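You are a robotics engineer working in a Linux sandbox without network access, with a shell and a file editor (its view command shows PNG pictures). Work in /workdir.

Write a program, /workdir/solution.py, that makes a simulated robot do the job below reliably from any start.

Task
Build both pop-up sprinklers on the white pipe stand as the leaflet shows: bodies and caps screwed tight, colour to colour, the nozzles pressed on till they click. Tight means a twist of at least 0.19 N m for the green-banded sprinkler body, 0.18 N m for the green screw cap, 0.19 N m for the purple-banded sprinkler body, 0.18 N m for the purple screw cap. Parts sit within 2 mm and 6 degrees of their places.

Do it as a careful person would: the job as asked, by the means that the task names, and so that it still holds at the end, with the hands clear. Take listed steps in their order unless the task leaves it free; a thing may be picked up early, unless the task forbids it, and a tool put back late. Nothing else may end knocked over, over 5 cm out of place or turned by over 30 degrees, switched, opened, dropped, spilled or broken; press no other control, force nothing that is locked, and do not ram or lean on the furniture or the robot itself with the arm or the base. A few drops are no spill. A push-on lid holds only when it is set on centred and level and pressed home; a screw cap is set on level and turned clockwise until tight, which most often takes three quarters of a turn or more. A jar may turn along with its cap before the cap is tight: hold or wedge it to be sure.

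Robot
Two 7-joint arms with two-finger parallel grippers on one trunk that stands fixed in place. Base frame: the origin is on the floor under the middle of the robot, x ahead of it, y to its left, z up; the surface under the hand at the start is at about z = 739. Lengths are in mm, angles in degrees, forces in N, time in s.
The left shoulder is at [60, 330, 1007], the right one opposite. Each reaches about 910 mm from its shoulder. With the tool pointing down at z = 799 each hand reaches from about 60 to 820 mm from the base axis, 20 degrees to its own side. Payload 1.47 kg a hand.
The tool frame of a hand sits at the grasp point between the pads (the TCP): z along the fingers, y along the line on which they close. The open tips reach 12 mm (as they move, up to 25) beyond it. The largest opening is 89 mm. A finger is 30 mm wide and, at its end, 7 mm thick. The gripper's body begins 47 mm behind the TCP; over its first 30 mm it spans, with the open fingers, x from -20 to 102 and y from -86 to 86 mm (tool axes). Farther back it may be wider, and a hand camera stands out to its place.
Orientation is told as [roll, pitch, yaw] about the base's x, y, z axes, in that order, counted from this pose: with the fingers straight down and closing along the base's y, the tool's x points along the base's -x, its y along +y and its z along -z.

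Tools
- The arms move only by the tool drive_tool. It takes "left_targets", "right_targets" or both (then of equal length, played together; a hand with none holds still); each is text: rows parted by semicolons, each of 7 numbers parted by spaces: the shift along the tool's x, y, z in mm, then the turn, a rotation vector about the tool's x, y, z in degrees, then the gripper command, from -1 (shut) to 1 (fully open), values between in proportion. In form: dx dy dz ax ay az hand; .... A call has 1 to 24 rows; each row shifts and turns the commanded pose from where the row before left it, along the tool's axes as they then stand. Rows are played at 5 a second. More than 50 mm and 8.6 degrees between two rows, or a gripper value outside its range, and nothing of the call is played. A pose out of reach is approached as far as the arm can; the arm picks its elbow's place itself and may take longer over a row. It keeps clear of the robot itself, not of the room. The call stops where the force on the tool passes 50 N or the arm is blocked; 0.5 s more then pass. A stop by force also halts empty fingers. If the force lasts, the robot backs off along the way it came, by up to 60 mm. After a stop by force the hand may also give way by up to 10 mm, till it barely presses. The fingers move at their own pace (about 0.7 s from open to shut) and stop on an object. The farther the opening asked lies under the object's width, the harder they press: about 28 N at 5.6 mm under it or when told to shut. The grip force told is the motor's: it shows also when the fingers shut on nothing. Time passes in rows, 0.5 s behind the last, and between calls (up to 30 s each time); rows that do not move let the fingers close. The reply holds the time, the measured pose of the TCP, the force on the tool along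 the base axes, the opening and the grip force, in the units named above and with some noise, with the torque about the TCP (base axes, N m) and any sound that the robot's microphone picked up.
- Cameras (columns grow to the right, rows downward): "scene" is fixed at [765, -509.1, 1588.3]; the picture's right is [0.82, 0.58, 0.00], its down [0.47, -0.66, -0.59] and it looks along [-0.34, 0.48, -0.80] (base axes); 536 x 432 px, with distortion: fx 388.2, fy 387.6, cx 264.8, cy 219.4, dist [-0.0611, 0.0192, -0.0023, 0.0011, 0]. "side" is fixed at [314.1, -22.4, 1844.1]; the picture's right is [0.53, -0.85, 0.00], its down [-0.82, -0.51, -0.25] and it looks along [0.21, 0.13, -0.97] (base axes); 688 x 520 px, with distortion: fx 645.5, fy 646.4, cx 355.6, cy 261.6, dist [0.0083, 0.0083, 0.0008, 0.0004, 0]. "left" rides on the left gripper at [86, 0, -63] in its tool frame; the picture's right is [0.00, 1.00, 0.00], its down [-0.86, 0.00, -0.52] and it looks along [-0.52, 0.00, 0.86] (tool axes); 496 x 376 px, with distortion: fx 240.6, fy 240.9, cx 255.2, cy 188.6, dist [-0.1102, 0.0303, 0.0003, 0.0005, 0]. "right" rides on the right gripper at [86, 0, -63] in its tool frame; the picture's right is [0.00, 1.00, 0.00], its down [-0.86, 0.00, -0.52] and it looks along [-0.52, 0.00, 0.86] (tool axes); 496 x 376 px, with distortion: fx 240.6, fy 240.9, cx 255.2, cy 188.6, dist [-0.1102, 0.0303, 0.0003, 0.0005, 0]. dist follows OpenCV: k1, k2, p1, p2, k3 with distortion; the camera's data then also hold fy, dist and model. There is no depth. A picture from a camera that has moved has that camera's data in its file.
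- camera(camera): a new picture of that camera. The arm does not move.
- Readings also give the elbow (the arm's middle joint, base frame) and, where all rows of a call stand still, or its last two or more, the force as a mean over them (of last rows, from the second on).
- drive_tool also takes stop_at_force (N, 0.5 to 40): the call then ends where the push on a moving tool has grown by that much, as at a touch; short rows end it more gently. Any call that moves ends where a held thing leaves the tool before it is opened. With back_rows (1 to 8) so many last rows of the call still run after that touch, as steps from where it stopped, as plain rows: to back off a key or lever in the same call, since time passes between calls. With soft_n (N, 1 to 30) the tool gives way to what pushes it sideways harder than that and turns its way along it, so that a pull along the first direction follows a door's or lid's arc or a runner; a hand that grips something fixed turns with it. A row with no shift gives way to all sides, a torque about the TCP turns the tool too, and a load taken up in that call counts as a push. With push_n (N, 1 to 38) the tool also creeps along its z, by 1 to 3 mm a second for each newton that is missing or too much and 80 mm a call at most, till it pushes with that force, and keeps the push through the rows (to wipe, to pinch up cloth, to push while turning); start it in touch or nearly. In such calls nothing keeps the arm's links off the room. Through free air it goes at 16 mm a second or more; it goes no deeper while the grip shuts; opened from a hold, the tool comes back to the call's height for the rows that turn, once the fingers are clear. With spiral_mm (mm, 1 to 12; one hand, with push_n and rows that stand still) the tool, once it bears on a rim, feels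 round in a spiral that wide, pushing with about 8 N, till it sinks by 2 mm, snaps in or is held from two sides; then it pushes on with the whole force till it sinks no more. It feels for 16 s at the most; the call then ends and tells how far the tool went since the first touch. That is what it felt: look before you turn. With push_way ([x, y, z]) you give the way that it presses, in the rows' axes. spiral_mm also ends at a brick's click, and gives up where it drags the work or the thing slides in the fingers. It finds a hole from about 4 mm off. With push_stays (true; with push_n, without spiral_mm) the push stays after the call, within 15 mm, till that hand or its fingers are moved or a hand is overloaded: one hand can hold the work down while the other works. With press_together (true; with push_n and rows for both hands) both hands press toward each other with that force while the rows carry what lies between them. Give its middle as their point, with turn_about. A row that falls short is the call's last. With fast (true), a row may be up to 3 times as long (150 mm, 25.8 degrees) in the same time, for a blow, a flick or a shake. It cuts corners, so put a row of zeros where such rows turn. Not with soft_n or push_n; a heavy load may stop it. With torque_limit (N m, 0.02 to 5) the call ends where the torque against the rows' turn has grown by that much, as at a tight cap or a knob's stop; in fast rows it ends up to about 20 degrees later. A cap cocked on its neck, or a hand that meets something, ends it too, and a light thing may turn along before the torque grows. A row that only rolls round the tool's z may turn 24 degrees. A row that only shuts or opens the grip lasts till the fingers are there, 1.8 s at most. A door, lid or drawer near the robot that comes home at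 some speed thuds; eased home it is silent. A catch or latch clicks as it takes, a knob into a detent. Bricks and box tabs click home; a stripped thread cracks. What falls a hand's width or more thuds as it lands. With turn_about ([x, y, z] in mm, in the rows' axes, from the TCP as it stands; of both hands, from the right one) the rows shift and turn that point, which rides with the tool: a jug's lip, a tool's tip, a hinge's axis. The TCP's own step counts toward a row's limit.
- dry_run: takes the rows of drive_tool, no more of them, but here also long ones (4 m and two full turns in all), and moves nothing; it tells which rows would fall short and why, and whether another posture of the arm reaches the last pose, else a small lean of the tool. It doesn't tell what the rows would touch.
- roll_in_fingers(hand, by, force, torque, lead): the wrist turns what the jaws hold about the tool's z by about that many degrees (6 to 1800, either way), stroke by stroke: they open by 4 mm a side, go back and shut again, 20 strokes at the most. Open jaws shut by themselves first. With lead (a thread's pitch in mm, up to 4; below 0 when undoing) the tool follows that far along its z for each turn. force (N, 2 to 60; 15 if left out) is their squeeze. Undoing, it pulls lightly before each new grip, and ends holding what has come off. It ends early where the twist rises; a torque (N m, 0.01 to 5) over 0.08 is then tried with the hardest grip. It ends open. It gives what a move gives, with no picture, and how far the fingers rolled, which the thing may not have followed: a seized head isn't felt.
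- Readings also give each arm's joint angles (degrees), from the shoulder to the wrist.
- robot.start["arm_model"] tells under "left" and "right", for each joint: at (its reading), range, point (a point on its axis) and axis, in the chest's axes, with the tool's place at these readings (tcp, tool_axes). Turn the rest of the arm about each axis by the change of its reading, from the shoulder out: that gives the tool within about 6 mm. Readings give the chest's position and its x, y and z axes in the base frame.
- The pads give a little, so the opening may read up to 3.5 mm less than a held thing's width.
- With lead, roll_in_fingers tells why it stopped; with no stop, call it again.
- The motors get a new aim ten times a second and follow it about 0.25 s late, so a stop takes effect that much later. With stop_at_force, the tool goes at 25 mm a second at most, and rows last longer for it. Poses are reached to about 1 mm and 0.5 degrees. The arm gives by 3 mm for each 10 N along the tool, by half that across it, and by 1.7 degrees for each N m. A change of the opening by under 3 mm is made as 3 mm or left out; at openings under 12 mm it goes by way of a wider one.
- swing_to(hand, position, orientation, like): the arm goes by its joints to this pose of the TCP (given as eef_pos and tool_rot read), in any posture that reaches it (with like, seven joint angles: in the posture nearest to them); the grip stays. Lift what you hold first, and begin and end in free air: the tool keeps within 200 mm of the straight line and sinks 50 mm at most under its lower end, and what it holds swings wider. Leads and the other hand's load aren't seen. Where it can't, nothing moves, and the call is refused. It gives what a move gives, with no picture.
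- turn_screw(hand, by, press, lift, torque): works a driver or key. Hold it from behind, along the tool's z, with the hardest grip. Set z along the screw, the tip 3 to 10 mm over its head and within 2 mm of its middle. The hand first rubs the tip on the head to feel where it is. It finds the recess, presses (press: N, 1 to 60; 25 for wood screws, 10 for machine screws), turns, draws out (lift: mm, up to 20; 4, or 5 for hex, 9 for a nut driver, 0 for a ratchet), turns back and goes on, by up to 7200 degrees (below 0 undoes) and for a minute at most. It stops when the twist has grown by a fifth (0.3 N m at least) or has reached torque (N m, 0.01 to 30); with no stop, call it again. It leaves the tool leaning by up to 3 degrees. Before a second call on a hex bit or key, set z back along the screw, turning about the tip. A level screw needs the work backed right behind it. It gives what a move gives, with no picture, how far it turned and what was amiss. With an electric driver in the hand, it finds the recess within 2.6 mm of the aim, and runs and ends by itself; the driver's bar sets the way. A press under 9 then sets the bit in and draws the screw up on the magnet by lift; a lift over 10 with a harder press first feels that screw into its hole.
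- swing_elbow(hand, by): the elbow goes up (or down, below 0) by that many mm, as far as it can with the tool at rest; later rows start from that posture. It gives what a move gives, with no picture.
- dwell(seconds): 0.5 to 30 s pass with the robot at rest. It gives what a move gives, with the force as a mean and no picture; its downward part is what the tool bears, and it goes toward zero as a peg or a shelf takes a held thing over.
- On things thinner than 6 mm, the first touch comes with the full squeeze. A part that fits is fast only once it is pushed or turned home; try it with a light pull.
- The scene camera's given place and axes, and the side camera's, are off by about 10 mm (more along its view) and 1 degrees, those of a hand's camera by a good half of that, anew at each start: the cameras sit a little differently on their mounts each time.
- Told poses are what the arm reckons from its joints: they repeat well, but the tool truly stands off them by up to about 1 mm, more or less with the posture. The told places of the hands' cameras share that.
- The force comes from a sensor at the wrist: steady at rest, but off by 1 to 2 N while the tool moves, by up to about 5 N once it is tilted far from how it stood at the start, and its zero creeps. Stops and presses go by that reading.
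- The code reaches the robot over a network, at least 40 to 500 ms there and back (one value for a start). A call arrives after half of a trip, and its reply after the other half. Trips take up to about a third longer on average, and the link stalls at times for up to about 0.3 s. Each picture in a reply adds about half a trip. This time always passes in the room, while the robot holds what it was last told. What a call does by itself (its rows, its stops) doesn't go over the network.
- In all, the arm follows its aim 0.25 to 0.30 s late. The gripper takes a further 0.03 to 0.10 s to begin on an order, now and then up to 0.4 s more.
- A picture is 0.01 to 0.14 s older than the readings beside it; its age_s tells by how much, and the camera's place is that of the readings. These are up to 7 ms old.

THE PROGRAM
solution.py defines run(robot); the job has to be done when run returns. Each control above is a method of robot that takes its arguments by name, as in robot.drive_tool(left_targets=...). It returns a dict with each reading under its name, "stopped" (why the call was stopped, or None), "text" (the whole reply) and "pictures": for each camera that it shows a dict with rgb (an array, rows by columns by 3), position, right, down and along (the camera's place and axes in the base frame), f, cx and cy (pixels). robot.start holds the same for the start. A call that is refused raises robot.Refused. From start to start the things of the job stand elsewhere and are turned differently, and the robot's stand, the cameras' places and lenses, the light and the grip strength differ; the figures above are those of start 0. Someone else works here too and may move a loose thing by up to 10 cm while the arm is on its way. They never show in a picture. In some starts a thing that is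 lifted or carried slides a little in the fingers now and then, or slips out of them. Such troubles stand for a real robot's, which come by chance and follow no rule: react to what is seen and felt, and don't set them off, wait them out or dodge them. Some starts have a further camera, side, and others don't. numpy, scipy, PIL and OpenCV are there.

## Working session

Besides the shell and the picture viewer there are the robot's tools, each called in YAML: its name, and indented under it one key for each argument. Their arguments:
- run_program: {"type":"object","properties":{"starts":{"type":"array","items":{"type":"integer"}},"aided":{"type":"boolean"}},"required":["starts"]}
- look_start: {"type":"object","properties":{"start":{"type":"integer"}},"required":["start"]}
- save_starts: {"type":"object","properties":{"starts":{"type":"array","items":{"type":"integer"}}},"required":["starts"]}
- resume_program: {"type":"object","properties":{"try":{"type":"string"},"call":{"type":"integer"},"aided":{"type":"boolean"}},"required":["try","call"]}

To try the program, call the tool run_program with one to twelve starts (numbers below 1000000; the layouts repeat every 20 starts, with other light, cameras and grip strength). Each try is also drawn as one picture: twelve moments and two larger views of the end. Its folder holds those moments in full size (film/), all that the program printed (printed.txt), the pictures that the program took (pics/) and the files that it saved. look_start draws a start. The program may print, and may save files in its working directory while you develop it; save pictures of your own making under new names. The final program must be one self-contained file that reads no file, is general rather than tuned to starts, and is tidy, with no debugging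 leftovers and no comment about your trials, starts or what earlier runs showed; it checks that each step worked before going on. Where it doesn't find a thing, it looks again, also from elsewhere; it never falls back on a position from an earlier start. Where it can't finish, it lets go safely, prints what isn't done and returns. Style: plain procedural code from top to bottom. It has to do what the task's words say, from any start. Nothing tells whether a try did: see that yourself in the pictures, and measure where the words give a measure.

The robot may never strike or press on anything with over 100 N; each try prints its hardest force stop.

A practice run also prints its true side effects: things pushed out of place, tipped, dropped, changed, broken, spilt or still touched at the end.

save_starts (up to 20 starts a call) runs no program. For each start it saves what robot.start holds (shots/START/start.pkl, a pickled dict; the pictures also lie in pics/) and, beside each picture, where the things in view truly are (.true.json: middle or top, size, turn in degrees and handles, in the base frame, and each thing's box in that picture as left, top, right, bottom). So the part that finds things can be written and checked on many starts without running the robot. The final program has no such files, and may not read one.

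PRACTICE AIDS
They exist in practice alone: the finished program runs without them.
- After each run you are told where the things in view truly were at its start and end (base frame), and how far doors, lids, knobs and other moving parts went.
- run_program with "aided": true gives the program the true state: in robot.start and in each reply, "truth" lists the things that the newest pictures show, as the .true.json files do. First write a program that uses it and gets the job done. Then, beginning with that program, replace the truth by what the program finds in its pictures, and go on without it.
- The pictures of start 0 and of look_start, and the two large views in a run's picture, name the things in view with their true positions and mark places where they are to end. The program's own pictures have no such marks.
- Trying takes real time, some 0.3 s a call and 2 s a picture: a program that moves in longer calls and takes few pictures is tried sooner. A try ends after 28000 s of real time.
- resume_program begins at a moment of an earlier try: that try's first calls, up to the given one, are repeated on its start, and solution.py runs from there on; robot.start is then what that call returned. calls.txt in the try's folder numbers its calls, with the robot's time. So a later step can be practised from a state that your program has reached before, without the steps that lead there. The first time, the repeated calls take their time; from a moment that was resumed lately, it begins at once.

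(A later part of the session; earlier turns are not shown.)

```bash
cd /workdir && wc -l src/*.py && cat build.sh && cat src/e_search.py
```

```text
   31 src/a_head.py
  150 src/b_model.py
  304 src/c_motion.py
  193 src/d_vision.py
  180 src/e_search.py
  221 src/f_survey.py
  194 src/g_plan.py
  409 src/h_work.py
   38 src/z_dev.py
 1720 total
#!/bin/bash
cd /workdir
if [ "$1" = final ]; then cat src/[a-y]_*.py | grep -v '#DEV' > solution.py; else cat src/[a-z]_*.py $1 > solution.py; fi
python3 -c "import solution" && wc -l solution.py


# ---------------------------------------------------------------- finding things by colour

# How freely a fit may shift a thing along x, y and z and turn it about them.
ACROSS, ON_TABLE, ANY_WAY = (3, 3, 0.02, 0.01, 0.01, 0.01), (3, 3, 0.5, 0.01, 0.01, 3), (3, 3, 3, 3, 3, 3)
CELL, CORNER, CELLS = 3, np.array([120, -840]), np.array([360, 560])
COLOURS = ('green', 'purple', 'red', 'yellow', 'white', 'dark', 'grey', 'wood', 'wire', 'light', 'any', 'bare')


def ramp(values, start, end):
    return np.clip((values - start) / (end - start), 0, 1)


def tones(view):
    """Brightness, redness and blueness of each pixel, as logarithms."""
    return np.log(view.image + 8) @ np.float32([[1 / 3, 1, 0], [1 / 3, -1, -1], [1 / 3, 0, 1]])


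def table_tone(views):
    points = np.c_[grid(1, 0.05, 2) * [120, 450] + [510, 0], np.full(41 ** 2, world.table)]
    return np.median(np.vstack([lookup(tones(view), project(view, points))[lookup(view.free, project(view, points)) > 0]
                                for view in views]), axis=0)


def colours_of(view):
    """How much each pixel looks like each colour, judged against the table round it; last, if it is seen at all."""
    if view.colours is None:
        tone, ground = tones(view), world.tone[view.hand]
        small = cv2.resize(tone, None, fx=0.25, fy=0.25, interpolation=cv2.INTER_AREA)
        for width in (1.5, 1, 1):
            alike = np.exp(-(((small - ground) / [0.2, 0.05, 0.08] / width) ** 2).sum(2))
            alike *= cv2.resize(view.free, alike.shape[::-1])
            sums = cv2.GaussianBlur(np.dstack([alike[..., None] * small + ground / 30, alike + 1 / 30]), (0, 0), 8)
            ground = sums[..., :3] / sums[..., 3:]
        level, red, blue = np.moveaxis(tone - cv2.resize(ground, tone.shape[1::-1]), 2, 0)
        green, purple = ramp(-red, 0.25, 0.4), ramp(blue + np.minimum(red, 0.1), 0.25, 0.4)
        scarlet, yellow = ramp(red - blue.clip(0), 0.22, 0.4), ramp(-blue, 0.28, 0.42) * (1 - green)
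        wood = ramp(red - blue, 0.03, 0.1) * (1 - scarlet)
        plain = ramp(blue - red, 0.07, 0.2) * (1 - green) * (1 - purple)
        grain = cv2.GaussianBlur(abs(level - cv2.GaussianBlur(level, (0, 0), 1.5)), (0, 0), 1.5)
        dark = ramp(-level, 0.4, 0.7) * (1 - green) * (1 - wood)
        grey, light = plain * ramp(-level, 0, 0.2) * ramp(level, -1.2, -0.8), plain * ramp(level, -0.35, 0)
        wire = ramp(blue - red, 0.02, 0.12) * ramp(grain, 0.01, 0.04) * (1 - green) * (1 - purple)
        white = ramp(blue - red, 0.05, 0.15) * ramp(level, 0.05, 0.22) * (1 - purple)
        anything = np.minimum(plain + dark + green + purple + scarlet + yellow, 1)
        view.colours = np.dstack([green, purple, scarlet, yellow, white, dark, grey, np.maximum(wood, wire), wire, light,
                                  anything, 1 - anything, np.ones_like(level)]).astype(np.float32) * view.free[..., None]
    return view.colours


def colour_layer(views, height):
    """The colours that the views agree on, for each cell of a level plane over the table."""
    coarse = np.dstack(np.indices(CELLS // 8) * 8 + 3.5) * CELL + CORNER
    coarse = np.dstack([coarse, np.full(CELLS // 8, world.table + height)])
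    total = sum(cv2.remap(colours_of(view), cv2.resize(np.float32(project(view, coarse)), CELLS[::-1].tolist()),
                          None, cv2.INTER_LINEAR) for view in views)
    return np.uint8(250 * np.moveaxis(total[..., :-1] / np.maximum(total[..., -1:], 1.5), 2, 0)).copy()


def probes(kind, height, pitch):
    """Points, colours and weights: points on a resting thing count for it, points round it against it."""
    points = np.vstack([points for points, _ in kind.patches]) @ spin('y', pitch).T + height * UP
    colours = np.concatenate([[COLOURS.index(colour)] * len(points) for points, colour in kind.patches])
    if kind.role == 'body' and pitch % 180 == 0:
        colours[:] = COLOURS.index('any')
    around = kind.around
    if around is None:
        flat = points * [1, 1, 0]
        around = (flat[:, None] + 8 * spin('z', np.arange(0, 360, 45))[:, :, 0]).reshape(-1, 3)
        around = around[KDTree(np.unique(np.r_[flat, flat / 2], axis=0)).query(around)[0] > 7.3]
        around[::2, 2] = (points[:, 2].max() - 5) * (kind.role in SEATS)
    inner, outer = (np.random.default_rng(0).permutation(len(some))[:120] for some in (points, around))
    weights = np.bincount(colours[inner])[colours[inner]] ** -0.5
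    return (np.r_[points[inner], around[outer]], np.r_[colours[inner], [COLOURS.index(kind.unlike)] * len(outer)],
            np.r_[weights / weights.sum(), np.full(len(outer), -1 / len(outer))])


def search(kind, rest, layer, vacant, count=1):
    """The best matches for a kind of thing in one of its ways to rest; they differ in yaw or, if it is round, in place."""
    def best(seeds, steps):
        scores = sum(weight / 250 * cells.take(seeds + step, mode='clip') for cells, step, weight in zip(maps, steps, weights))
        return seeds[scores.argmax()], scores.max()

    points, colours, weights = probes(kind, *rest)
    maps = [(layer(4 * round(point[2] / 4))[colour] * (vacant | (weight < 0))).ravel()
            for point, colour, weight in zip(points, colours, weights)]
    anchor = np.lexsort((norm(points, axis=1), colours, weights < 0))[0]
    is_round = kind.role in SEATS and rest[1] % 180 == 0
    yaws = [0] * count if is_round else kind.yaws
    seeds = np.flatnonzero(ndimage.maximum_filter(maps[anchor].reshape(CELLS), 25 if is_round else 3) > 80)
    seeds = np.random.default_rng(0).permutation(seeds)[:500000 // len(yaws)]
    found, near = [], np.int_(grid(6, 1, 2)) @ [CELLS[1], 1]
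    for yaw in yaws:
        steps = np.rint((points - points[anchor]) @ spin('z', yaw).T / CELL).astype(int) @ [CELLS[1], 1, 0]
        seed, score = best(best(np.r_[0, seeds], steps)[0] + near, steps)
        place = np.array(divmod(seed, CELLS[1])) * CELL + CORNER - (spin('z', yaw) @ points[anchor])[:2]
        found.append(SimpleNamespace(kind=kind, foot=np.r_[place, world.table + rest[0]],
                                     turn=spin('z', yaw) @ spin('y', rest[1]), rest=rest, score=score))
        if is_round:
            seeds = np.setdiff1d(seeds, seed + np.add.outer(near, near))
    return [max(some, key=lambda thing: thing.score) for some in np.array_split(found, count)]


def placed(thing, points):
    return np.array(points) @ thing.turn.T + thing.foot


def skin(thing):
    return placed(thing, thing.kind.bulk)


def changed(thing, **changes):
    return SimpleNamespace(**{**vars(thing), **changes})


def footprint(points):
    """The cells under a convex body."""
    cells = np.int32(np.rint((points[:, :2] - CORNER) / CELL))[:, ::-1]
    return cv2.fillConvexPoly(np.zeros(CELLS, np.uint8), cv2.convexHull(cells.copy()), 1) > 0


def vacant_cells(things):
    """The cells of the table top that these things leave free."""
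    taken = np.any([footprint(placed(thing, points)) for thing in things for points, _ in thing.kind.patches], axis=0)
    return world.top & ~world.clutter & ~ndimage.maximum_filter(taken, 5)


def mean_seen(values):
    return np.nansum(values) / max(np.isfinite(values).sum(), 1)


def is_propped(thing):
    return thing.rest not in thing.kind.rests


def refined(thing, views, spread=None, reaches=(3, 2, 1.5, 1.5)):
    """The thing, shifted and turned by about that spread till its outline lies on the edges in the views."""
    def place(values):
        return cv2.Rodrigues(np.radians(values[3:]))[0] @ thing.turn, thing.foot + values[:3], None

    sightings = [(view, partial(outline, thing.kind.rods), place) for view in views]
    values, support = fit(sightings, np.zeros(6), spread or (ANY_WAY if is_propped(thing) else ON_TABLE), reaches)
    turn, foot, _ = place(values)
    return changed(thing, foot=foot, turn=turn, support=mean_seen(support))


def likeness(thing, view):
    """How far a thing's picture has its colours, and how far the rim round it is covered; nan if it is out of sight."""
    labels, colours = np.full_like(view.free, 255), colours_of(view)
    free = colours[..., -1] > 0
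    patches = [(placed(thing, points), colour) for points, colour in thing.kind.patches]
    if np.mean(lookup(free, project(view, skin(thing)))) < 0.4:
        return np.nan, np.nan
    for points, colour in sorted(patches, key=lambda patch: -norm(patch[0].mean(0) - eye(view))):
        cv2.fillConvexPoly(labels, cv2.convexHull(np.int32(project(view, points).round())), COLOURS.index(colour))
    inside = [colours[(labels == colour) & free, colour] for colour in np.unique(labels[free])[:-1]]
    away = cv2.distanceTransform(np.uint8(labels == 255), cv2.DIST_L2, 3) * norm(patches[0][0][0] - eye(view)) / view.focal[0]
    rim = colours[(away > 6) & (away < 11) & free, COLOURS.index(thing.kind.unlike)]
    return np.average([some.mean() for some in inside], weights=[len(some) ** 0.5 for some in inside]), rim.mean()


def rated(thing, views, spread=None):
    """The thing, refined, with its merit by its edges and its colours."""
    thing = refined(thing, views, spread, (6, 4, 3, 2, 1.5))
    shares = np.array([likeness(thing, view) for view in views]) @ [1, -1]
    return changed(thing, merit=thing.support + mean_seen(shares) + 0.05 * upright(thing) - 0.1 * is_propped(thing))


def found_anew(thing, views):
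    """The best match for a thing that may have been pushed and turned a little."""
    shifts, guesses = grid(21, 1.5, 2) @ np.eye(2, 3), []
    for turn in spin('z', np.arange(-15, 15.1, 1.5)) @ thing.turn:
        votes = 0
        for view in views:
            points, tangents = outline(thing.kind.rods, (eye(view) - thing.foot) @ turn)[:, ::4] @ turn.T
            votes += edge_votes(view, points + thing.foot, tangents, shifts)
        guesses.append(changed(thing, turn=turn, foot=thing.foot + shifts[votes.argmax()], score=votes.max()))
    guesses.sort(key=lambda guess: -guess.score)
    return max((rated(guess, views) for guess in [thing, *guesses[:3]]), key=lambda guess: guess.merit)
```

```bash
cd /workdir && cat src/f_survey.py
```

```text
# ---------------------------------------------------------------- keeping track of the table

# Where the left hand looks from, as x, y, yaw and tilt; the right one mirrors it.
LOOKOUTS = [(640, 470, 15, 31), (640, 150, 0, 31), (400, 160, 0, 31), (370, 160, -165, 15), (400, 480, 0, 31),
            (370, 480, 165, 15)]
SEARCH_ORDER = ('body', 'cap', 'nozzle', 'stem', 'seal', 'holder', 'spring', 'filter')


def lookouts(hand, shift=0):
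    return [np.array([x - shift, (y + 2 * shift) * SIDE[hand], 1070, yaw * SIDE[hand], 0, tilt], float)
            for x, y, yaw, tilt in LOOKOUTS]


def calibrate(hand):
    """Finds how the hand's camera sits on its mount, against another background if need be."""
    results = []
    for pose in lookouts(hand):
        travel(hand, pose)
        grip(hand, 20)
        narrow = take_view(hand)
        grip(hand, WIDE_OPEN)
        views = [take_view(hand), narrow]
        results.append((*mount_from_fingers(views), views))
        if results[-1][1] > 0.88:
            break
    log('mount', hand, [(result[0].round(2), result[1].round(2)) for result in results])  #DEV
    world.mount[hand], _, world.finger_views[hand] = max(results, key=lambda result: result[1])


def adjust(views):
    """Refines the cameras' mounts and the table's height till the fingers and the solid things fit in all views."""
    def mount(view, values):
        return values[6 * HANDS.index(view.hand):][:6]

    def fingers(view, values):
        return axes(view.pose), view.pose[:3], mount(view, values) - ROUNDED_EDGES

    def resting(view, index, values):
        thing, (x, y, yaw) = things[index], values[13 + 3 * index:][:3]
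        return spin('z', yaw) @ thing.turn, np.r_[thing.foot[:2] + [x, y], values[12] + thing.rest[0]], mount(view, values)

    things = [world.stand] + [thing for thing in world.loose if thing.kind.role in SEARCH_ORDER[:5]]
    sightings = 6 * [(*finger_sighting(view)[:2], partial(fingers, view)) for view in sum(world.finger_views.values(), [])]
    sightings += [(view, partial(outline, thing.kind.rods), partial(resting, view, index))
                  for view in views for index, thing in enumerate(things)]
    start = np.r_[world.mount['left'], world.mount['right'], world.stand.foot[2], np.zeros(3 * len(things))]
    values, _ = fit(sightings, start, np.full(len(start), 3), (3, 3, 2, 2, 1.5, 1.5))
    log('adjust', (values - start)[:13].round(2))  #DEV
    world.mount, world.table = dict(zip(HANDS, values[:12].reshape(2, 6))), values[12]
    for index, thing in enumerate(things):
        thing.turn, thing.foot, _ = resting(views[0], index, values)


def obstacle_points(without=None):
    boxes = np.argwhere(world.clutter[::4, ::4]) * 4 * CELL + CORNER
    return np.vstack([np.c_[boxes, np.full(len(boxes), world.table + height)] for height in (40, 100)]
                     + [skin(thing) for thing in (world.stand, world.leaflet, *world.loose) if thing and thing is not without])


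def find_stand(views):
    stands = search(stand_kind(), (0, 0), layers(views), np.ones(CELLS, bool), 4)
    return max((rated(stand, views, (5, 5, 10, 0.01, 0.01, 3)) for stand in stands), key=lambda stand: stand.merit)


def layers(views):
    return cache(partial(colour_layer, views))


def table_only(view):
    """Blanks the floor, the leaflet and the sprinklers out of a view's colours."""
    masked = changed(view, free=cv2.fillPoly(np.zeros_like(view.free), [np.int32(project(view, world.rim))], 1))
    for thing in (world.leaflet, *map(post, POSTS)):
        cover(masked, skin(thing))
    colours_of(view)[masked.free == 0] = 0
    return view


def post(colour, shown=SEATS):
    """A post of the stand with the parts on it, as a thing."""
    return changed(world.stand, kind=make_kind('post', [((0, 0, 0), UP, stack(colour, shown))]),
                   foot=np.r_[placed(world.stand, (POSTS[colour], 0, 0))[:2], world.table])


def loose_kinds(role):
    if role == 'holder':
        return [world.props.holder] * 2
    return [world.kit[colour][role] for colour in POSTS if role not in world.fitted[colour]]


def matches(role, views, layer, region=True, propped=False):
    """For each loose thing of a role, its best matches at the places that the known things leave free, or on them."""
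    known = [thing for thing in (world.stand, *world.loose) if (role, thing.kind.role) != ('spring', 'holder')]
    vacant, found = (world.top if propped else vacant_cells(known)) & region, {}
    for name, kind in {kind.name: kind for kind in loose_kinds(role)}.items():
        rests = kind.rests + (kind.propped if propped else [])
        things = [thing for rest in rests for thing in search(kind, rest, layer, vacant, 4)]
        least = min(max(thing.score for thing in things) - 0.25, 0.35)
        found[name] = [rated(thing, views) for thing in things if thing.score > least]
    dev.found = sum(found.values(), [])  #DEV
    return [found[kind.name] for kind in loose_kinds(role)]


def best_apart(choices):
    """One good match from each list, no two of them in one place, with the highest merit in all."""
    picks = [[thing for thing in things if thing and thing.merit > 0.8] for things in product(*[some + [None] for some in choices])]
    return max((things for things in picks if len(things) < 2 or KDTree(skin(things[0])).query(skin(things[1]))[0].mean() > 12),
               key=lambda things: sum(thing.merit for thing in things))


def survey():
    """Looks over the whole table, each time from other places, and finds everything on it."""
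    views = []
    for hand in HANDS:
        if hand not in world.finger_views:
            calibrate(hand)
        for pose in lookouts(hand, (0, 30, -20)[world.surveys % 3]):
            if posture(hand, pose) is not None:
                views.append(look_from(hand, pose))
        world.tone[hand] = table_tone([view for view in views if view.hand == hand])
    world.stand = find_stand(views)
    if not world.surveys:
        adjust(views)
    layer = layers(views)
    table, = search(world.props.table, (0, 0), layer, np.ones(CELLS, bool))
    world.rim = placed(table, np.r_[border(1390, 5, 375), border(-1390, 745, 375)])
    top = footprint(world.rim)
    world.leaflet, = search(world.props.leaflet, (0, 0), layer, ndimage.minimum_filter(top, 30))
    top &= ~footprint(skin(world.leaflet))
    views = [table_only(view) for view in views]
    layer = layers(views)
    world.clutter = ndimage.maximum_filter(ndimage.minimum_filter((layer(0)[COLOURS.index('bare')] < 100) & top, 20), 34)
    world.top, world.loose = ndimage.maximum_filter(top, 9), []
    for role in SEARCH_ORDER:
        found = best_apart(matches(role, views, layer))
        if len(found) < len(loose_kinds(role)) and role in SEATS:
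            found = best_apart(matches(role, views, layer, propped=True))
        world.loose += found
        [dev_found('survey', thing) for thing in world.loose if thing.kind.role == role]  #DEV
    if len(world.loose) < sum(len(loose_kinds(role)) for role in SEARCH_ORDER): log('MISSING, found', [thing.kind.name for thing in world.loose])  #DEV
    unknown = (layer(0)[COLOURS.index('any')] > 150) & (free_room() > 9)
    world.clutter |= ndimage.maximum_filter(ndimage.minimum_filter(unknown, 2), 8)
    if not world.surveys:
        adjust(views)
    log('table', round(world.table, 1), 'stand', world.stand.foot.round(1), round(world.stand.score, 2), round(world.stand.support, 2))  #DEV
    world.surveys, world.doubt = world.surveys + 1, False


def find(kind, colour):
    """The loose part of that kind that lies nearest to the post of that colour."""
    for _ in range(4):
        found = [thing for thing in world.loose if thing.kind is kind]
        if found and not world.doubt:
            return min(found, key=lambda thing: norm(thing.foot - post(colour).foot) - norm(thing.foot - world.stand.foot))
        survey()
    raise RuntimeError(f'the {kind.name} is nowhere to be seen')


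def viewpoints(hand, target, yaw):
    """Two poses at a safe height that see the target from different sides, the last one near that yaw."""
    obstacles, poses = obstacle_points(), []
    for tilt, turn, rise in product((0, 15, -15, 30, 45), range(-180, 180, 30), (0, 60)):
        pose = np.array([0., 0, 0, yaw + turn, 0, tilt])
        ahead, _, along = axes(pose).T
        line = target - 35 * ahead * bool(world.load)
        pose[:3] = line + along * (safe_height(world.load) + rise - line[2]) / along[2]
        if room(hand, pose, opening_of(hand) if world.load else WIDE_OPEN, obstacles, world.load) > 18:
            poses.append((abs(tilt) + rise / 2, pose[:3] + 86 * ahead - 63 * along, pose))
    if not poses:
        raise Retry(f'the {hand} hand cannot look there')
    _, camera, last = min(poses, key=lambda option: option[0] + abs(option[2][3] - yaw) / 10)
    return min(poses, key=lambda option: option[0] - min(norm(option[1] - camera), 145))[2], last


def look(hand):
    """A picture in which the fingers and their load count as hidden."""
    view = cover_fingers(take_view(hand))
    if load_of(hand):
        follow_load(view)
        cover(view, placed(carried(), world.load.kind.bulk * [1.2, 1.2, 1]))
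    return view


def look_from(hand, pose):
    travel(hand, pose)
    if not load_of(hand) and world.opening[hand] < WIDE_OPEN:
        grip(hand, WIDE_OPEN)
    return look(hand)


def presence(thing, views):
    """How much of a thing's place is not bare in the best of the views; 1 if none of them sees that place."""
    colour = COLOURS.index('wood' if thing.kind.role in ('holder', 'spring') else 'any')
    samples = [lookup(colours_of(view), project(view, skin(thing))).mean(0) for view in views]
    return max((sample[colour] / sample[-1] for sample in samples if sample[-1] > 0.4), default=1)


def inspect(hand, target, yaw):
    """Two views of a place, after making sure that the things round it still are where they were."""
    views = [look_from(hand, pose) for pose in viewpoints(hand, target, yaw)]
    near = [thing for thing in (world.stand, *world.loose) if norm((thing.foot - target)[:2]) < 250]
    log('  near', min([(round(float(presence(thing, views)), 2), thing.kind.name) for thing in near], default=0))  #DEV
    for thing in near:
        if presence(thing, views) < 0.3:
            world.doubt = True
            world.loose = [other for other in world.loose if other is not thing]
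            raise Retry(f'the {thing.kind.name} is not where it was')
    return views


def inspect_post(hand, colour, yaw):
    """Two views of the top of a post, in which the stand is found anew, since work on it may shift it."""
    views = inspect(hand, post(colour).foot + stack_height(colour) * UP, yaw)
    before = world.stand  #DEV
    world.stand = found_anew(world.stand, views)
    log('  stand', (world.stand.foot - before.foot).round(1), round(world.stand.merit, 2))  #DEV
    if world.stand.merit < 0.9:
        world.doubt = True
        raise Retry('the stand is not where it was')
    return views
```

```bash
cd /workdir && cat src/g_plan.py src/h_work.py
```

```text
# ---------------------------------------------------------------- choosing grips

SLACK = 14
TILTS = (0, 8, -8, 16, -16, 28, -28, 35, -35, 45, -45, 55, 62)


def upright(thing):
    return thing.turn[2, 2] > 0.5


def lying(thing):
    return abs(thing.turn[2, 2]) < 0.5


def in_hand(thing, pose):
    """A part in the axes of a hand whose pads have centred it."""
    axis = thing.turn[:, 2] @ axes(pose)
    return changed(thing, foot=(thing.foot - pose[:3]) @ axes(pose) * [1, 0, 1], turn=spin('y', heading(axis[[2, 0]])))


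def carried():
    """The part in the hand, in the base frame."""
    pose = hand_pose(world.load.hand)
    return changed(world.load, foot=pose[:3] + axes(pose) @ world.load.foot, turn=axes(pose) @ world.load.turn)


def slant(load):
    """The tilt at which the hand holds its load upright."""
    return heading(load.turn[[2, 0], 2] * [-1, 1])


def can_stand(load):
    return abs(slant(load)) < 70


def holding(load, foot, yaw):
    """The pose that stands the load on that foot; a load that the hand cannot stand up is laid on its side."""
    pose = np.array([0, 0, 0, yaw, 0, slant(load) - (0 if can_stand(load) else np.copysign(90, slant(load)))])
    return shifted(pose, foot - axes(pose) @ load.foot)


def off_table(pose, opening):
    return shifted(pose, max(0, 0.5 - ground_gaps(pose, opening)[0]) * UP)


def grasp(thing, tilt, yaw, share=1):
    """The pose that grips a part at that share of its usual height, and the load that this gives.

    A part that lies low is taken with the low corner of the pads.
    """
    kind = thing.kind
    if lying(thing):
        yaw += wrap(2 * (heading(thing.turn[:, 2]) - yaw)) / 2
    by_foot = not (upright(thing) or lying(thing)) or (kind.role == 'seal' and tilt != 0)
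    hold = 8 if by_foot else share * kind.hold
    width = 2 * max(radius for radius, _, low, high, _ in kind.tubes if low - 5.5 < hold < high + 5.5)
    point, pose = placed(thing, hold * UP), np.array([0., 0, 0, yaw, 0, tilt])
    for aside in -np.sign(tilt) * np.arange(11):
        pose[:3] = point - axes(pose) @ [aside, 0, tip_length(width) - 5.5]
        if ground_gaps(pose, width)[0] > 1.5:
            break
    pose = off_table(pose, width)
    return pose, changed(in_hand(thing, pose), width=width, hold=hold)


def over_post(load, colour, yaw, aside):
    """The pose that holds the load over a post, so far aside that the camera sees past it."""
    foot = post(colour).foot + (stack_height(colour) + hover(load)) * UP
    return holding(load, foot - aside * spin('z', yaw)[:, 0], yaw)


def work_yaws(hand, load, colour):
    """The longest clockwise run of yaws at which the hand can bring its load onto a post."""
    foot, obstacles = post(colour).foot, obstacle_points()
    obstacles = obstacles[norm((obstacles - foot)[:, :2], axis=1) > 25]
    runs = [[]]
    for yaw in heading(foot - SHOULDER[hand]) + np.arange(147, -148, -21):
        low, opening = holding(load, foot + seat(colour, load.kind.role) * UP, yaw), load.width + SLACK
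        if room(hand, low, opening, obstacles) > 5 and all(
                access(hand, over_post(load, colour, yaw, aside), opening, obstacles, load) > 5 for aside in (0, 25)):
            runs[-1].append(yaw)
        else:
            runs.append([])
    return max(runs, key=len)


def can_fit(hand, load, colour):
    return can_stand(load) and len(work_yaws(hand, load, colour)) > 3 * (load.kind.role in ('body', 'cap'))


def free_room():
    """How far each cell lies from the nearest thing or edge of the table."""
    return ndimage.distance_transform_edt(vacant_cells([world.stand, *world.loose]), CELL)


def skimming(load, polar, obstacles):
    """A polar pose at the least height that leaves room round the hand and its load, and how far the load could fall."""
    pose = from_polar(load.hand, polar)
    ground = world.table - (placed(load, load.kind.bulk) @ axes(pose)[2]).min()
    for fall in hover(load) + np.arange(8, 240, 20):
        lifted = raised(load.hand, polar * [1, 1, 0, 1, 1, 1], ground + fall, False)
        if abs(lifted[0] - polar[0]) > 30:
            break
        if room(load.hand, from_polar(load.hand, lifted), load.width, obstacles, load) > hover(load):
            return lifted, fall
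    return polar, np.inf


def low_way(load, goal):
    """Polar poses that lead to the goal so that a load that slipped out would fall least far, and onto bare table."""
    hand, obstacles, free, best = load.hand, obstacle_points(), free_room(), (np.inf, [])
    start, end = to_polar(hand, hand_pose(hand)), to_polar(hand, goal)
    for bend in sorted(grid(2, 1, 2), key=norm):
        middle, risk, corners = (start + end) / 2 + np.r_[bend * [70, 9], 0, 0, 0, 0], 0, [start]
        for pose in sweep(hand, start, middle, 20) + sweep(hand, middle, end, 20)[1:]:
            polar, fall = skimming(load, to_polar(hand, pose), obstacles)
            risk += 30 + fall + 3 * max(40 - lookup(free.T, (pose[:2] - CORNER) / CELL), 0)
            height = max(corners[-1][2], polar[2])
            corners += [raised(hand, place, height, False) for place in (corners[-1], polar) if place[2] < height - 5]
            corners.append(polar)
            if risk >= best[0]:
                break
        else:
            best = risk, corners + [end]
    return best[1]


def staging(hand, load, colour, origin):
    """A free spot where the hand can set its load down for the hand that works best at the post, and a yaw for it."""
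    foot, obstacles = post(colour).foot, obstacle_points()
    fitter = min(HANDS, key=lambda other: abs(norm((foot - SHOULDER[other])[:2]) - 470))
    free = free_room()[::9, ::9]
    spots = np.argwhere(free > 45) * 9 * CELL + CORNER
    costs = norm(spots - origin[:2], axis=1) + norm(spots - foot[:2], axis=1) - 10 * np.minimum(free[free > 45], 90)
    spots = [spot for spot in spots[np.argsort(costs)] if 340 < norm(spot - SHOULDER[fitter][:2]) < 620
             and norm(spot - SHOULDER[hand][:2]) < 720 and SIDE[fitter] * spot[1] > -230]
    best, height = (6, None), world.table + (0 if can_stand(load) else load.kind.rests[1][0])
    for spot, turn in product(spots[:80], (0, 35, -35, 70, -70, 110, -110, 145, -145)):
        spot, yaw = np.r_[spot, height], heading(spot - SHOULDER[hand][:2]) + turn
        pose = off_table(holding(load, spot, yaw), load.width)
        if can_stand(load) or abs(wrap(heading(axes(pose) @ load.turn[:, 2]) - heading(SHOULDER[fitter] - spot))) < 50:
            best = max(best, (access(hand, pose, load.width + SLACK, obstacles, load), (spot, yaw)), key=lambda option: option[0])
        if best[0] > 20:
            break
    return best[1]


def plan(thing, colour):
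    """The hand and the grip to pick a part with, and whether it then goes straight to its post."""
    options, detours, best = [], {}, (np.inf, None)
    obstacles = obstacle_points(thing)
    turns, shares = ((0, 180), (1, 0.7, 0.45, 0.2)) if lying(thing) else (range(0, 360, 15), [1])
    for hand, tilt, turn, share in product(HANDS, TILTS, turns, shares):
        pose, load = grasp(thing, tilt, heading(thing.turn[:, 2]) + turn, share)
        if abs(slant(load)) < 156:
            distance, _, _, roll, _, _ = to_polar(hand, pose)
            awkward = 15 * (tilt != 0) + (tilt ** 2 + holding(load, thing.foot, 0)[5] ** 2) / 45 + 100 * (1 - share)
            options.append((awkward + abs(roll) / 20 + abs(distance - 480) / 20, hand, pose, share, load))
    for cost, hand, pose, share, load in sorted(options, key=lambda option: option[0]):
        key = hand, round(slant(load)), share
        if cost + detours.get(key, 0) >= best[0]:
            continue
        gap = access(hand, pose, load.width + SLACK, obstacles)
        if gap < 1:
            continue
        if key not in detours:
            direct = share == 1 and goes_direct(hand, thing, load, colour)
            detours[key] = 0 if direct else detour(hand, thing, load, colour)
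        total = cost + detours[key] + max(14 - gap, 0) ** 2
        if total < best[0]:
            best = total, (hand, (pose[5], pose[3], share), detours[key] == 0)
    if best[1] is None:
        world.doubt = True
        raise Retry(f'no hand can get at the {thing.kind.name}')
    log('PLAN', thing.kind.name, thing.foot.round(), round(best[0]), best[1])  #DEV
    return best[1]


def goes_direct(hand, thing, load, colour):
    """Whether a grip also serves at the post.  Parts that are pressed or screwed go on at a slant only if they must."""
    if not can_fit(hand, load, colour):
        return False
    if abs(slant(load)) < 1 or load.kind.role in ('stem', 'spring', 'filter'):
        return True
    return upright(thing) and not any(can_fit(other, grasp(thing, 0, 0)[1], colour) for other in HANDS)


def detour(hand, thing, load, colour):
    """What setting a part down on the way adds to a grip's cost."""
    if not staging(hand, load, colour, thing.foot):
        return np.inf
    return 100 if can_stand(load) else 350


# ---------------------------------------------------------------- picking up and setting down

def pick(thing, hand, how, ready):
    """Looks at a part again from near, grips it and lifts it."""
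    views = inspect(hand, placed(thing, thing.kind.length / 2 * UP), how[1])
    world.loose = [other for other in world.loose if other is not thing]
    near = ndimage.maximum_filter(footprint(skin(thing)), 15)
    rivals = matches(thing.kind.role, views, layers([table_only(view) for view in views]), near, world.surveys > 1)
    seen = max(sum(rivals, [rated(thing, views)]), key=lambda match: match.merit)
    dev_found('close', seen)  #DEV
    if seen.merit < 0.8:
        world.doubt = True
        raise Retry(f'that is no {thing.kind.name}')
    if seen.kind is not thing.kind:
        world.loose = [changed(other, kind=thing.kind) if other.kind is seen.kind else other for other in world.loose]
    if seen.kind is not thing.kind or norm(seen.foot - thing.foot) > 15 or seen.turn[:, 2] @ thing.turn[:, 2] < 0.9:
        world.loose.append(seen)
        raise Retry(f'the {thing.kind.name} lies otherwise than it seemed')
    world.loose.append(seen)
    pose, load = grasp(seen, *how)
    rise = (skin(seen)[:, 2].max() - world.table + 14 - ground_gaps(pose, load.width)[0]) * UP
    grip(hand, load.width + SLACK)
    travel(hand, shifted(pose, rise))
    views.append(look(hand))
    thing = refined(seen, views)
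    log('  low', (thing.foot - seen.foot).round(2), 'z', round(thing.foot[2] - world.table - thing.rest[0], 2), round(thing.support, 2), round(refined(thing, views[-1:], [0.01] * 6, [1.5]).support, 2), round(float(presence(thing, views[-1:])), 2))  #DEV
    if presence(thing, views[-1:]) < 0.3:
        raise Retry(f'the {thing.kind.name} is not under the hand')
    if not is_propped(thing):
        thing.foot[2] = world.table + thing.rest[0]
    pose, load = grasp(thing, *how)
    tare(hand)
    settle(hand, shifted(pose, rise), 1.5)
    move(hand, shifted(pose, 1.5 * UP), 5, stop_at_force=5)
    if not arrived(hand, pose):
        move(hand, shifted(pose, rise))
        raise Retry(f'the fingers met something over the {thing.kind.name}')
    settle(hand, pose, 0.5)
    grip(hand, load.width + 4)
    before = hand_pose(hand)
    width = grip(hand, 0)
    log('  gripped', width, load.width, (before - pose).round(2), (hand_pose(hand) - before).round(2), felt(hand)[0].round(1))  #DEV
    if not -4 < width - load.width < 2:
        grip(hand, load.width + SLACK)
        move(hand, shifted(pose, rise))
        raise Retry(f'the fingers did not get the {thing.kind.name}')
    world.loose.pop()
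    world.load = changed(in_hand(thing, before), hand=hand, width=load.width, hold=load.hold, ready=ready)
    world.load.bias = slippage(cover_fingers(take_view(hand)))[0]
    nudge(hand, (hover(load) + 6) * UP, 7)


def slid(load, values):
    """The load after it has shifted along the pads' x and z and turned about their y and x."""
    turn, pivot = spin('y', values[2]) @ spin('x', values[3]), placed(load, load.hold * UP)
    return changed(load, foot=pivot + turn @ (load.foot - pivot) + [values[0], 0, values[1]], turn=turn @ load.turn)


def slippage(view):
    """How far the load seems to have slid along its axis, and to have tipped to one side between the pads."""
    def place(values):
        load = slid(world.load, values)
        return axes(view.pose) @ load.turn, view.pose[:3] + axes(view.pose) @ load.foot, None

    shape, pads = partial(outline, world.load.kind.rods), axes(view.pose).T[::2]
    turn, foot, _ = place(np.zeros(4))
    points, tangents = shape((eye(view) - foot) @ turn) @ turn.T
    shifts = grid(round(world.load.kind.length ** 0.5 * 2), 1, 2)
    likely = shifts[np.argsort(-edge_votes(view, points + foot, tangents, shifts @ pads))[:6]]
    fits = [fit([(view, shape, place)], [*shift, 0, 0], (1, 1, 0.5, 5), (4, 3, 2, 1.5, 1.5)) for shift in [(0, 0), *likely]]
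    values, support = max(fits, key=lambda result: np.nan_to_num(result[1][0]) - min(norm(result[0][:2]) / 60, 0.1))
    ray = pads @ (points.mean(0) + foot - eye(view))
    axis = pads @ turn[:, 2]
    surest = axis - 0.95 * ray * (ray @ axis) / (ray @ ray)
    log('  load', values.round(1), support.round(2), fits[0][1].round(2), round(surest @ values[:2] / (surest @ axis), 1), opening_of(view.hand))  #DEV
    return surest @ values[:2] / (surest @ axis), values[3]


def follow_load(view):
    """Notes it if the view shows that the load has moved in the fingers since it was gripped."""
    along, aside = slippage(view)
    along -= world.load.bias
    if abs(along) > 1.5:
        log('  SLID', round(along, 1))  #DEV
        world.load = slid(world.load, [*along * world.load.turn[::2, 2], 0, 0])
    if abs(aside) > 2.5 and world.load.kind.role == 'filter':
        world.load = slid(world.load, [0, 0, 0, aside])


def let_go(hand, height):
    """Opens the fingers and lifts them over that height."""
    opening, world.load = opening_of(hand) + SLACK, None
    grip(hand, opening)
    nudge(hand, max(height + 12 - world.table - ground_gaps(hand_pose(hand), opening)[0], 5) * UP, 12)


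def set_down(colour):
    """Stands the load on a free spot of the table, from where it can be picked up well."""
    hand = world.load.hand
    place = staging(hand, world.load, colour, carried().foot)
    if place is None:
        raise RuntimeError(f'there is no room for the {world.load.kind.name}')
    spot, yaw = place
    carry(holding(world.load, spot + hover(world.load) * UP, yaw))
    look(hand)
    pose = off_table(holding(world.load, spot, yaw), world.load.width)
    tare(hand)
    if not move(hand, shifted(pose, 3 * UP), 3, stop_at_force=4):
        sink(hand, spot, spot[2] - 25, 2)
    rest = world.load.kind.rests[not can_stand(world.load)]
    thing = carried()
    log('  set down', (thing.foot - spot).round(1), felt(hand)[0].round(1))  #DEV
    thing = changed(thing, rest=rest, turn=spin('z', heading(thing.turn[:, 2])) @ spin('y', rest[1]))
    world.loose.append(thing)
    let_go(hand, skin(thing)[:, 2].max())


# ---------------------------------------------------------------- fitting

def wrong_grip(trouble):
    """Marks the load to be set down and gripped anew."""
    world.load.ready = False
    return Retry(f'the {world.load.kind.name} {trouble}')


def note_fitted(colour, roles):
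    world.fitted[colour] = roles
    world.stand.kind = stand_kind()


def sink(hand, aim, floor, force, step=1.5):
    """Lowers the load in small steps over the aim till it is at the floor, pushes with that force or clicks.

    It gives way to side forces, and tells whether it reached the floor.
    """
    for _ in range(100):
        foot, push = carried().foot, felt(hand)[0]
        dev_step(hand, aim)  #DEV
        if foot[2] <= floor or push[2] >= force or world.clicked:
            break
        aside = 0.5 * (aim - foot)[:2] if norm(push[:2]) < 1.5 else 0.15 * push[:2]
        nudge(hand, np.r_[np.clip(aside, -1.5, 1.5), -min(step, max(foot[2] - floor, 1))])
    return foot[2] <= floor


def comply(hand, push, turn=0, **options):
    """One small move that gives way to side forces, brings the push nearer to that asked and turns the load."""
    here, foot = hand_pose(hand), carried().foot
    shift = np.clip((felt(hand)[0] - push * UP) * [0.15, 0.15, 0.4], -2, 2)
    poses = [np.r_[foot + spin('z', turn * share) @ (here[:3] - foot) + shift * share, here[3] + turn * share, here[4:]]
             for share in np.linspace(0, 1, int(abs(turn) / 8.3) + 2)]
    stopped = drive(hand, poses, **options)
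    dev_step(hand, None)  #DEV
    return stopped


def bear(hand, push):
    for _ in range(12):
        if norm(felt(hand)[0] - push * UP) < 1.5:
            break
        comply(hand, push)


def thread(hand, aim, floor, force=3, step=1.5):
    """Sinks the load to the floor; where it catches on a rim, it tries again a little to the side."""
    for radius, angle in [(0, 0), *product((0.8, 1.6, 2.4), (0, 180, 60, 240, 120, 300))]:
        if radius: log('  PECK', radius, angle)  #DEV
        if sink(hand, aim + radius * spin('z', angle + 37 * radius)[:, 0], floor, force, step):
            return
        bear(hand, 0)
        nudge(hand, 4 * UP)
        if felt(hand)[0][2] < -2:
            log('  HELD', felt(hand)[0])  #DEV
            return
    raise wrong_grip('does not go in')


def twist(hand):
    """The torque against a clockwise turn of the load about its axis."""
    force, torque = felt(hand)
    return (torque + np.cross(hand_pose(hand)[:3] - carried().foot, force) / 1000)[2]


def regrip(hand, yaw):
    """Opens the fingers, turns back round the part to that yaw and grips it again."""
    bear(hand, 0)
    load, part, start = world.load, carried(), hand_pose(hand)
    back = (yaw - start[3]) % 360
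    world.load = None
    grip(hand, load.width + SLACK)
    drive(hand, [holding(load, part.foot, start[3] + turn) for turn in np.linspace(0, back, int(back / 8.3) + 2)])
    move(hand, holding(load, part.foot, yaw))
    settle(hand, holding(load, part.foot, yaw), 0.6)
    load = in_hand(part, hand_pose(hand))
    grip(hand, 0)
    world.load = load
    check_hold()


def screw(hand, yaws):
    """Turns the load clockwise, stroke by stroke, till it stops, and tightens it.  One that jams at once is undone."""
    strokes = 0
    for _ in range(60):
        left = (hand_pose(hand)[3] - yaws[-1] + 30) % 360 - 30
        if left < 10:
            strokes += 1
            regrip(hand, yaws[0])
            bear(hand, 5)
        elif comply(hand, 5, -min(left, 41), torque_limit=0.12) or twist(hand) > 0.12:
            bear(hand, 10)
            for _ in range(15):
                if twist(hand) < 1.6 * TIGHT:
                    comply(hand, 10, -1.5)
            log('  tight', round(twist(hand), 2), strokes)  #DEV
            if twist(hand) > 1.25 * TIGHT and strokes:
                return
            if twist(hand) > 1.25 * TIGHT:
                comply(hand, 0, (yaws[0] + 10 - hand_pose(hand)[3]) % 360)
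                raise wrong_grip('has jammed')
    raise RuntimeError(f'the {world.load.kind.name} does not get tight')


def press_on(hand, aim, floor):
    """Sets the load where it begins to slide onto its seat, and pushes it as hard as the grip allows."""
    sink(hand, aim, floor, 1.5)
    thread(hand, aim, max(carried().foot[2] - 1.2, floor + 5.5), 16)
    sink(hand, carried().foot, floor - 3, 22)


def tamp(hand, top, yaw, least, most):
    """Presses with the shut finger tips on a part till it clicks or is home; tells whether it is."""
    pose = np.r_[top + (tip_length(0) + 22) * UP, yaw, 0, 0]
    move(hand, pose)
    grip(hand, 0)
    tare(hand)
    settle(hand, pose, 0.7)
    move(hand, shifted(pose, -24 * UP), 3, stop_at_force=4)
    for _ in range(30):
        force, excess = felt(hand)[0], hand_pose(hand)[2] - tip_length(0) - top[2]
        if world.clicked or excess < -3 or force[2] > (least if excess < 2 else most):
            break
        nudge(hand, np.r_[0.15 * force[:2], -1.5])
    log('  tamp', force.round(1), round(excess, 1), world.clicked)  #DEV
    nudge(hand, 45 * UP, 8)
    return world.clicked or excess < 2.5


def take_back(hand, colour, part):
    """Tries a part on a post with a light pull, and keeps it if it comes off."""
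    pose, _ = grasp(part, 0, hand_pose(hand)[3])
    grip(hand, part.width + SLACK)
    move(hand, pose, 5, stop_at_force=5)
    grip(hand, 0)
    if move(hand, shifted(pose, 25 * UP), 2, stop_at_force=3):
        let_go(hand, skin(part)[:, 2].max())
        return
    world.load = in_hand(part, pose)
    note_fitted(colour, world.fitted[colour][:-1])
    raise wrong_grip('did not click')


def take_aim(hand, colour, yaw):
    """Brings the load over a post; tells where the post's axis is, and where the stem on it stands."""
    carry(over_post(world.load, colour, yaw, 25))
    views = world.post_views + [look(hand)]
    axis = top = refined(post(colour, ('post', 'body', 'cap')), views, ACROSS)
    if 'stem' in world.fitted[colour]:
        top = refined(changed(post(colour, ['stem', 'filter']), foot=axis.foot), views, ACROSS)
    log('  aim', (axis.foot - post(colour).foot).round(2), round(axis.support, 2), (top.foot - axis.foot).round(2), round(top.support, 2))  #DEV
    mouth = top.foot + stack_height(colour) * UP
    move(hand, holding(world.load, mouth + hover(world.load) * UP, yaw))
    tare(hand)
    move(hand, holding(world.load, mouth + 6 * UP, yaw), 3, stop_at_force=4)
    return axis.foot, top.foot


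def within_reach(hand, floor, rim):
    """That floor, or how low the load's foot gets before the finger tips meet the rim."""
    return max(floor, carried().foot[2] - ground_gaps(hand_pose(hand), opening_of(hand))[0] + rim + 2 - world.table)


def insert(hand, colour, axis, top, yaws):
    """Lowers the load from over its post to its seat, in the way that its role needs."""
    role = world.load.kind.role
    mouth, floor = world.table + stack_height(colour), world.table + seat(colour, role)
    rim = world.table + seat(colour, 'body') + world.kit[colour]['body'].length
    if role == 'body':
        thread(hand, axis, mouth - 3.5)
        sink(hand, carried().foot, floor, 4)
        screw(hand, yaws)
    elif role == 'stem':
        thread(hand, axis, mouth - 4)
        thread(hand, axis, within_reach(hand, floor + 6, rim), step=3)
        sink(hand, axis, within_reach(hand, floor - 3, rim), 2)
    elif role == 'spring':
        thread(hand, top, mouth - 10)
        thread(hand, top, within_reach(hand, floor, rim + 3), step=3)
    elif role == 'seal':
        thread(hand, top, mouth - 3.5)
        sink(hand, axis, rim + 3, 36, 2)
        thread(hand, axis, floor + 3, min(felt(hand)[0][2] + 10, 42))
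        sink(hand, axis, floor - 3, min(felt(hand)[0][2] + 8, 42))
    elif role == 'cap':
        thread(hand, axis, rim + 8, step=3)
        thread(hand, axis, rim + 1)
        sink(hand, carried().foot, floor, 4)
        screw(hand, yaws)
    elif role == 'filter':
        thread(hand, top, mouth - 3.5)
        sink(hand, carried().foot, within_reach(hand, floor, mouth), 10)
    else:
        press_on(hand, top, floor)
    log('  FITTED', world.load.kind.name, (carried().foot - [*axis[:2], floor]).round(1), felt(hand)[0].round(1), world.clicked)  #DEV
    bear(hand, 0)


def deliver(colour):
    """Takes the load to its post, fits it and lets go."""
    hand, kind = world.load.hand, world.load.kind
    if not can_fit(hand, world.load, colour):
        raise wrong_grip('has to be gripped anew')
    yaws = work_yaws(hand, world.load, colour)
    yaw = yaws[0 if kind.role in ('body', 'cap') else len(yaws) // 2]
    axis, top = take_aim(hand, colour, yaw)
    insert(hand, colour, axis, top, yaws)
    part = carried()
    note_fitted(colour, world.fitted[colour] + [kind.role])
    crown = top + stack_height(colour) * UP
    let_go(hand, max(crown[2], skin(part)[:, 2].max()))
    if kind.role == 'filter' and not tamp(hand, crown, yaw, 8, 25):
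        raise RuntimeError('the filter does not go home')
    if kind.role == 'nozzle' and not (world.clicked or tamp(hand, crown, yaw, 42, 42)):
        take_back(hand, colour, part)


def confirm(colour, role):
    """Makes sure that the part fitted last shows on its post; a spring is hidden in its body."""
    foot = post(colour).foot
    hand = min(HANDS, key=lambda hand: norm(hand_pose(hand)[:3] - foot) + norm(SHOULDER[hand] - foot) / 2)
    views = inspect_post(hand, colour, hand_pose(hand)[3])
    part = refined(post(colour, ['stem' if role == 'spring' else role]), views, (3, 3, 3, 0.01, 0.01, 0.01))
    merit = part.support + np.nan_to_num([likeness(part, view)[0] for view in views]).max()
    log('  CHECK', (part.foot - post(colour).foot).round(2), round(part.support, 2), round(merit, 2))  #DEV
    if merit < 0.6:
        note_fitted(colour, world.fitted[colour][:-1])
        world.doubt = True
        raise Retry(f'the {role} is not on the {colour} post')


def fit_part(colour, role):
    """Fetches a part and fits it, by way of a free spot on the table where it first needs another grip."""
    for _ in range(25):
        try:
            world.clicked = False
            if world.doubt:
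                survey()
            if role in world.fitted[colour]:
                confirm(colour, role)
                return
            if not world.load:
                thing = find(world.kit[colour][role], colour)
                hand, how, ready = plan(thing, colour)
                if ready:
                    world.post_views = inspect_post(hand, colour, how[1])
                pick(thing, hand, how, ready)
            if world.load.ready:
                deliver(colour)
            else:
                set_down(colour)
        except Retry as reason:
            print(f'Trying again: {reason}.')
            log('RETRY', reason)  #DEV
    raise RuntimeError(f'the {role} of the {colour} sprinkler could not be fitted')


def clear_hands():
    """Leaves a part that is still held on its post or on the table, and takes both hands aside."""
    with suppress(Retry, RuntimeError):
        if world.load and not any(norm((carried().foot - post(colour).foot)[:2]) < 20
                                  and carried().foot[2] < world.table + stack_height(colour) - 3 for colour in POSTS):
            set_down('green')
    if world.load:
        let_go(world.load.hand, skin(carried())[:, 2].max())
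    for hand in HANDS:
        with suppress(Retry):
            park(hand)


def run(robot):
    vars(world).update(robot=robot, readings=dict(robot.start), kit=make_kit(), props=make_props(), table=740.,
                       opening=dict.fromkeys(HANDS, WIDE_OPEN), mount=dict.fromkeys(HANDS, np.zeros(6)),
                       finger_views={}, tone={}, fitted={colour: ['post'] for colour in POSTS}, stand=None,
                       leaflet=None, loose=[], clutter=np.zeros(CELLS, bool), load=None, clicked=False, doubt=True,
                       surveys=0)
    dev_start()  #DEV
    to_do = list(product(STEPS, POSTS))
    try:
        for hand in HANDS:
            swing(hand, PARKED[hand])
        while to_do:
            fit_part(*to_do[0][::-1])
            to_do.pop(0)
        print('Both sprinklers are built.')
    except (RuntimeError, robot.Refused) as reason:
        print(f'Stopped: {reason}. Not done:', ', '.join(f'{role} ({colour})' for role, colour in to_do))
        log('STOPPED', reason)  #DEV
    clear_hands()
```

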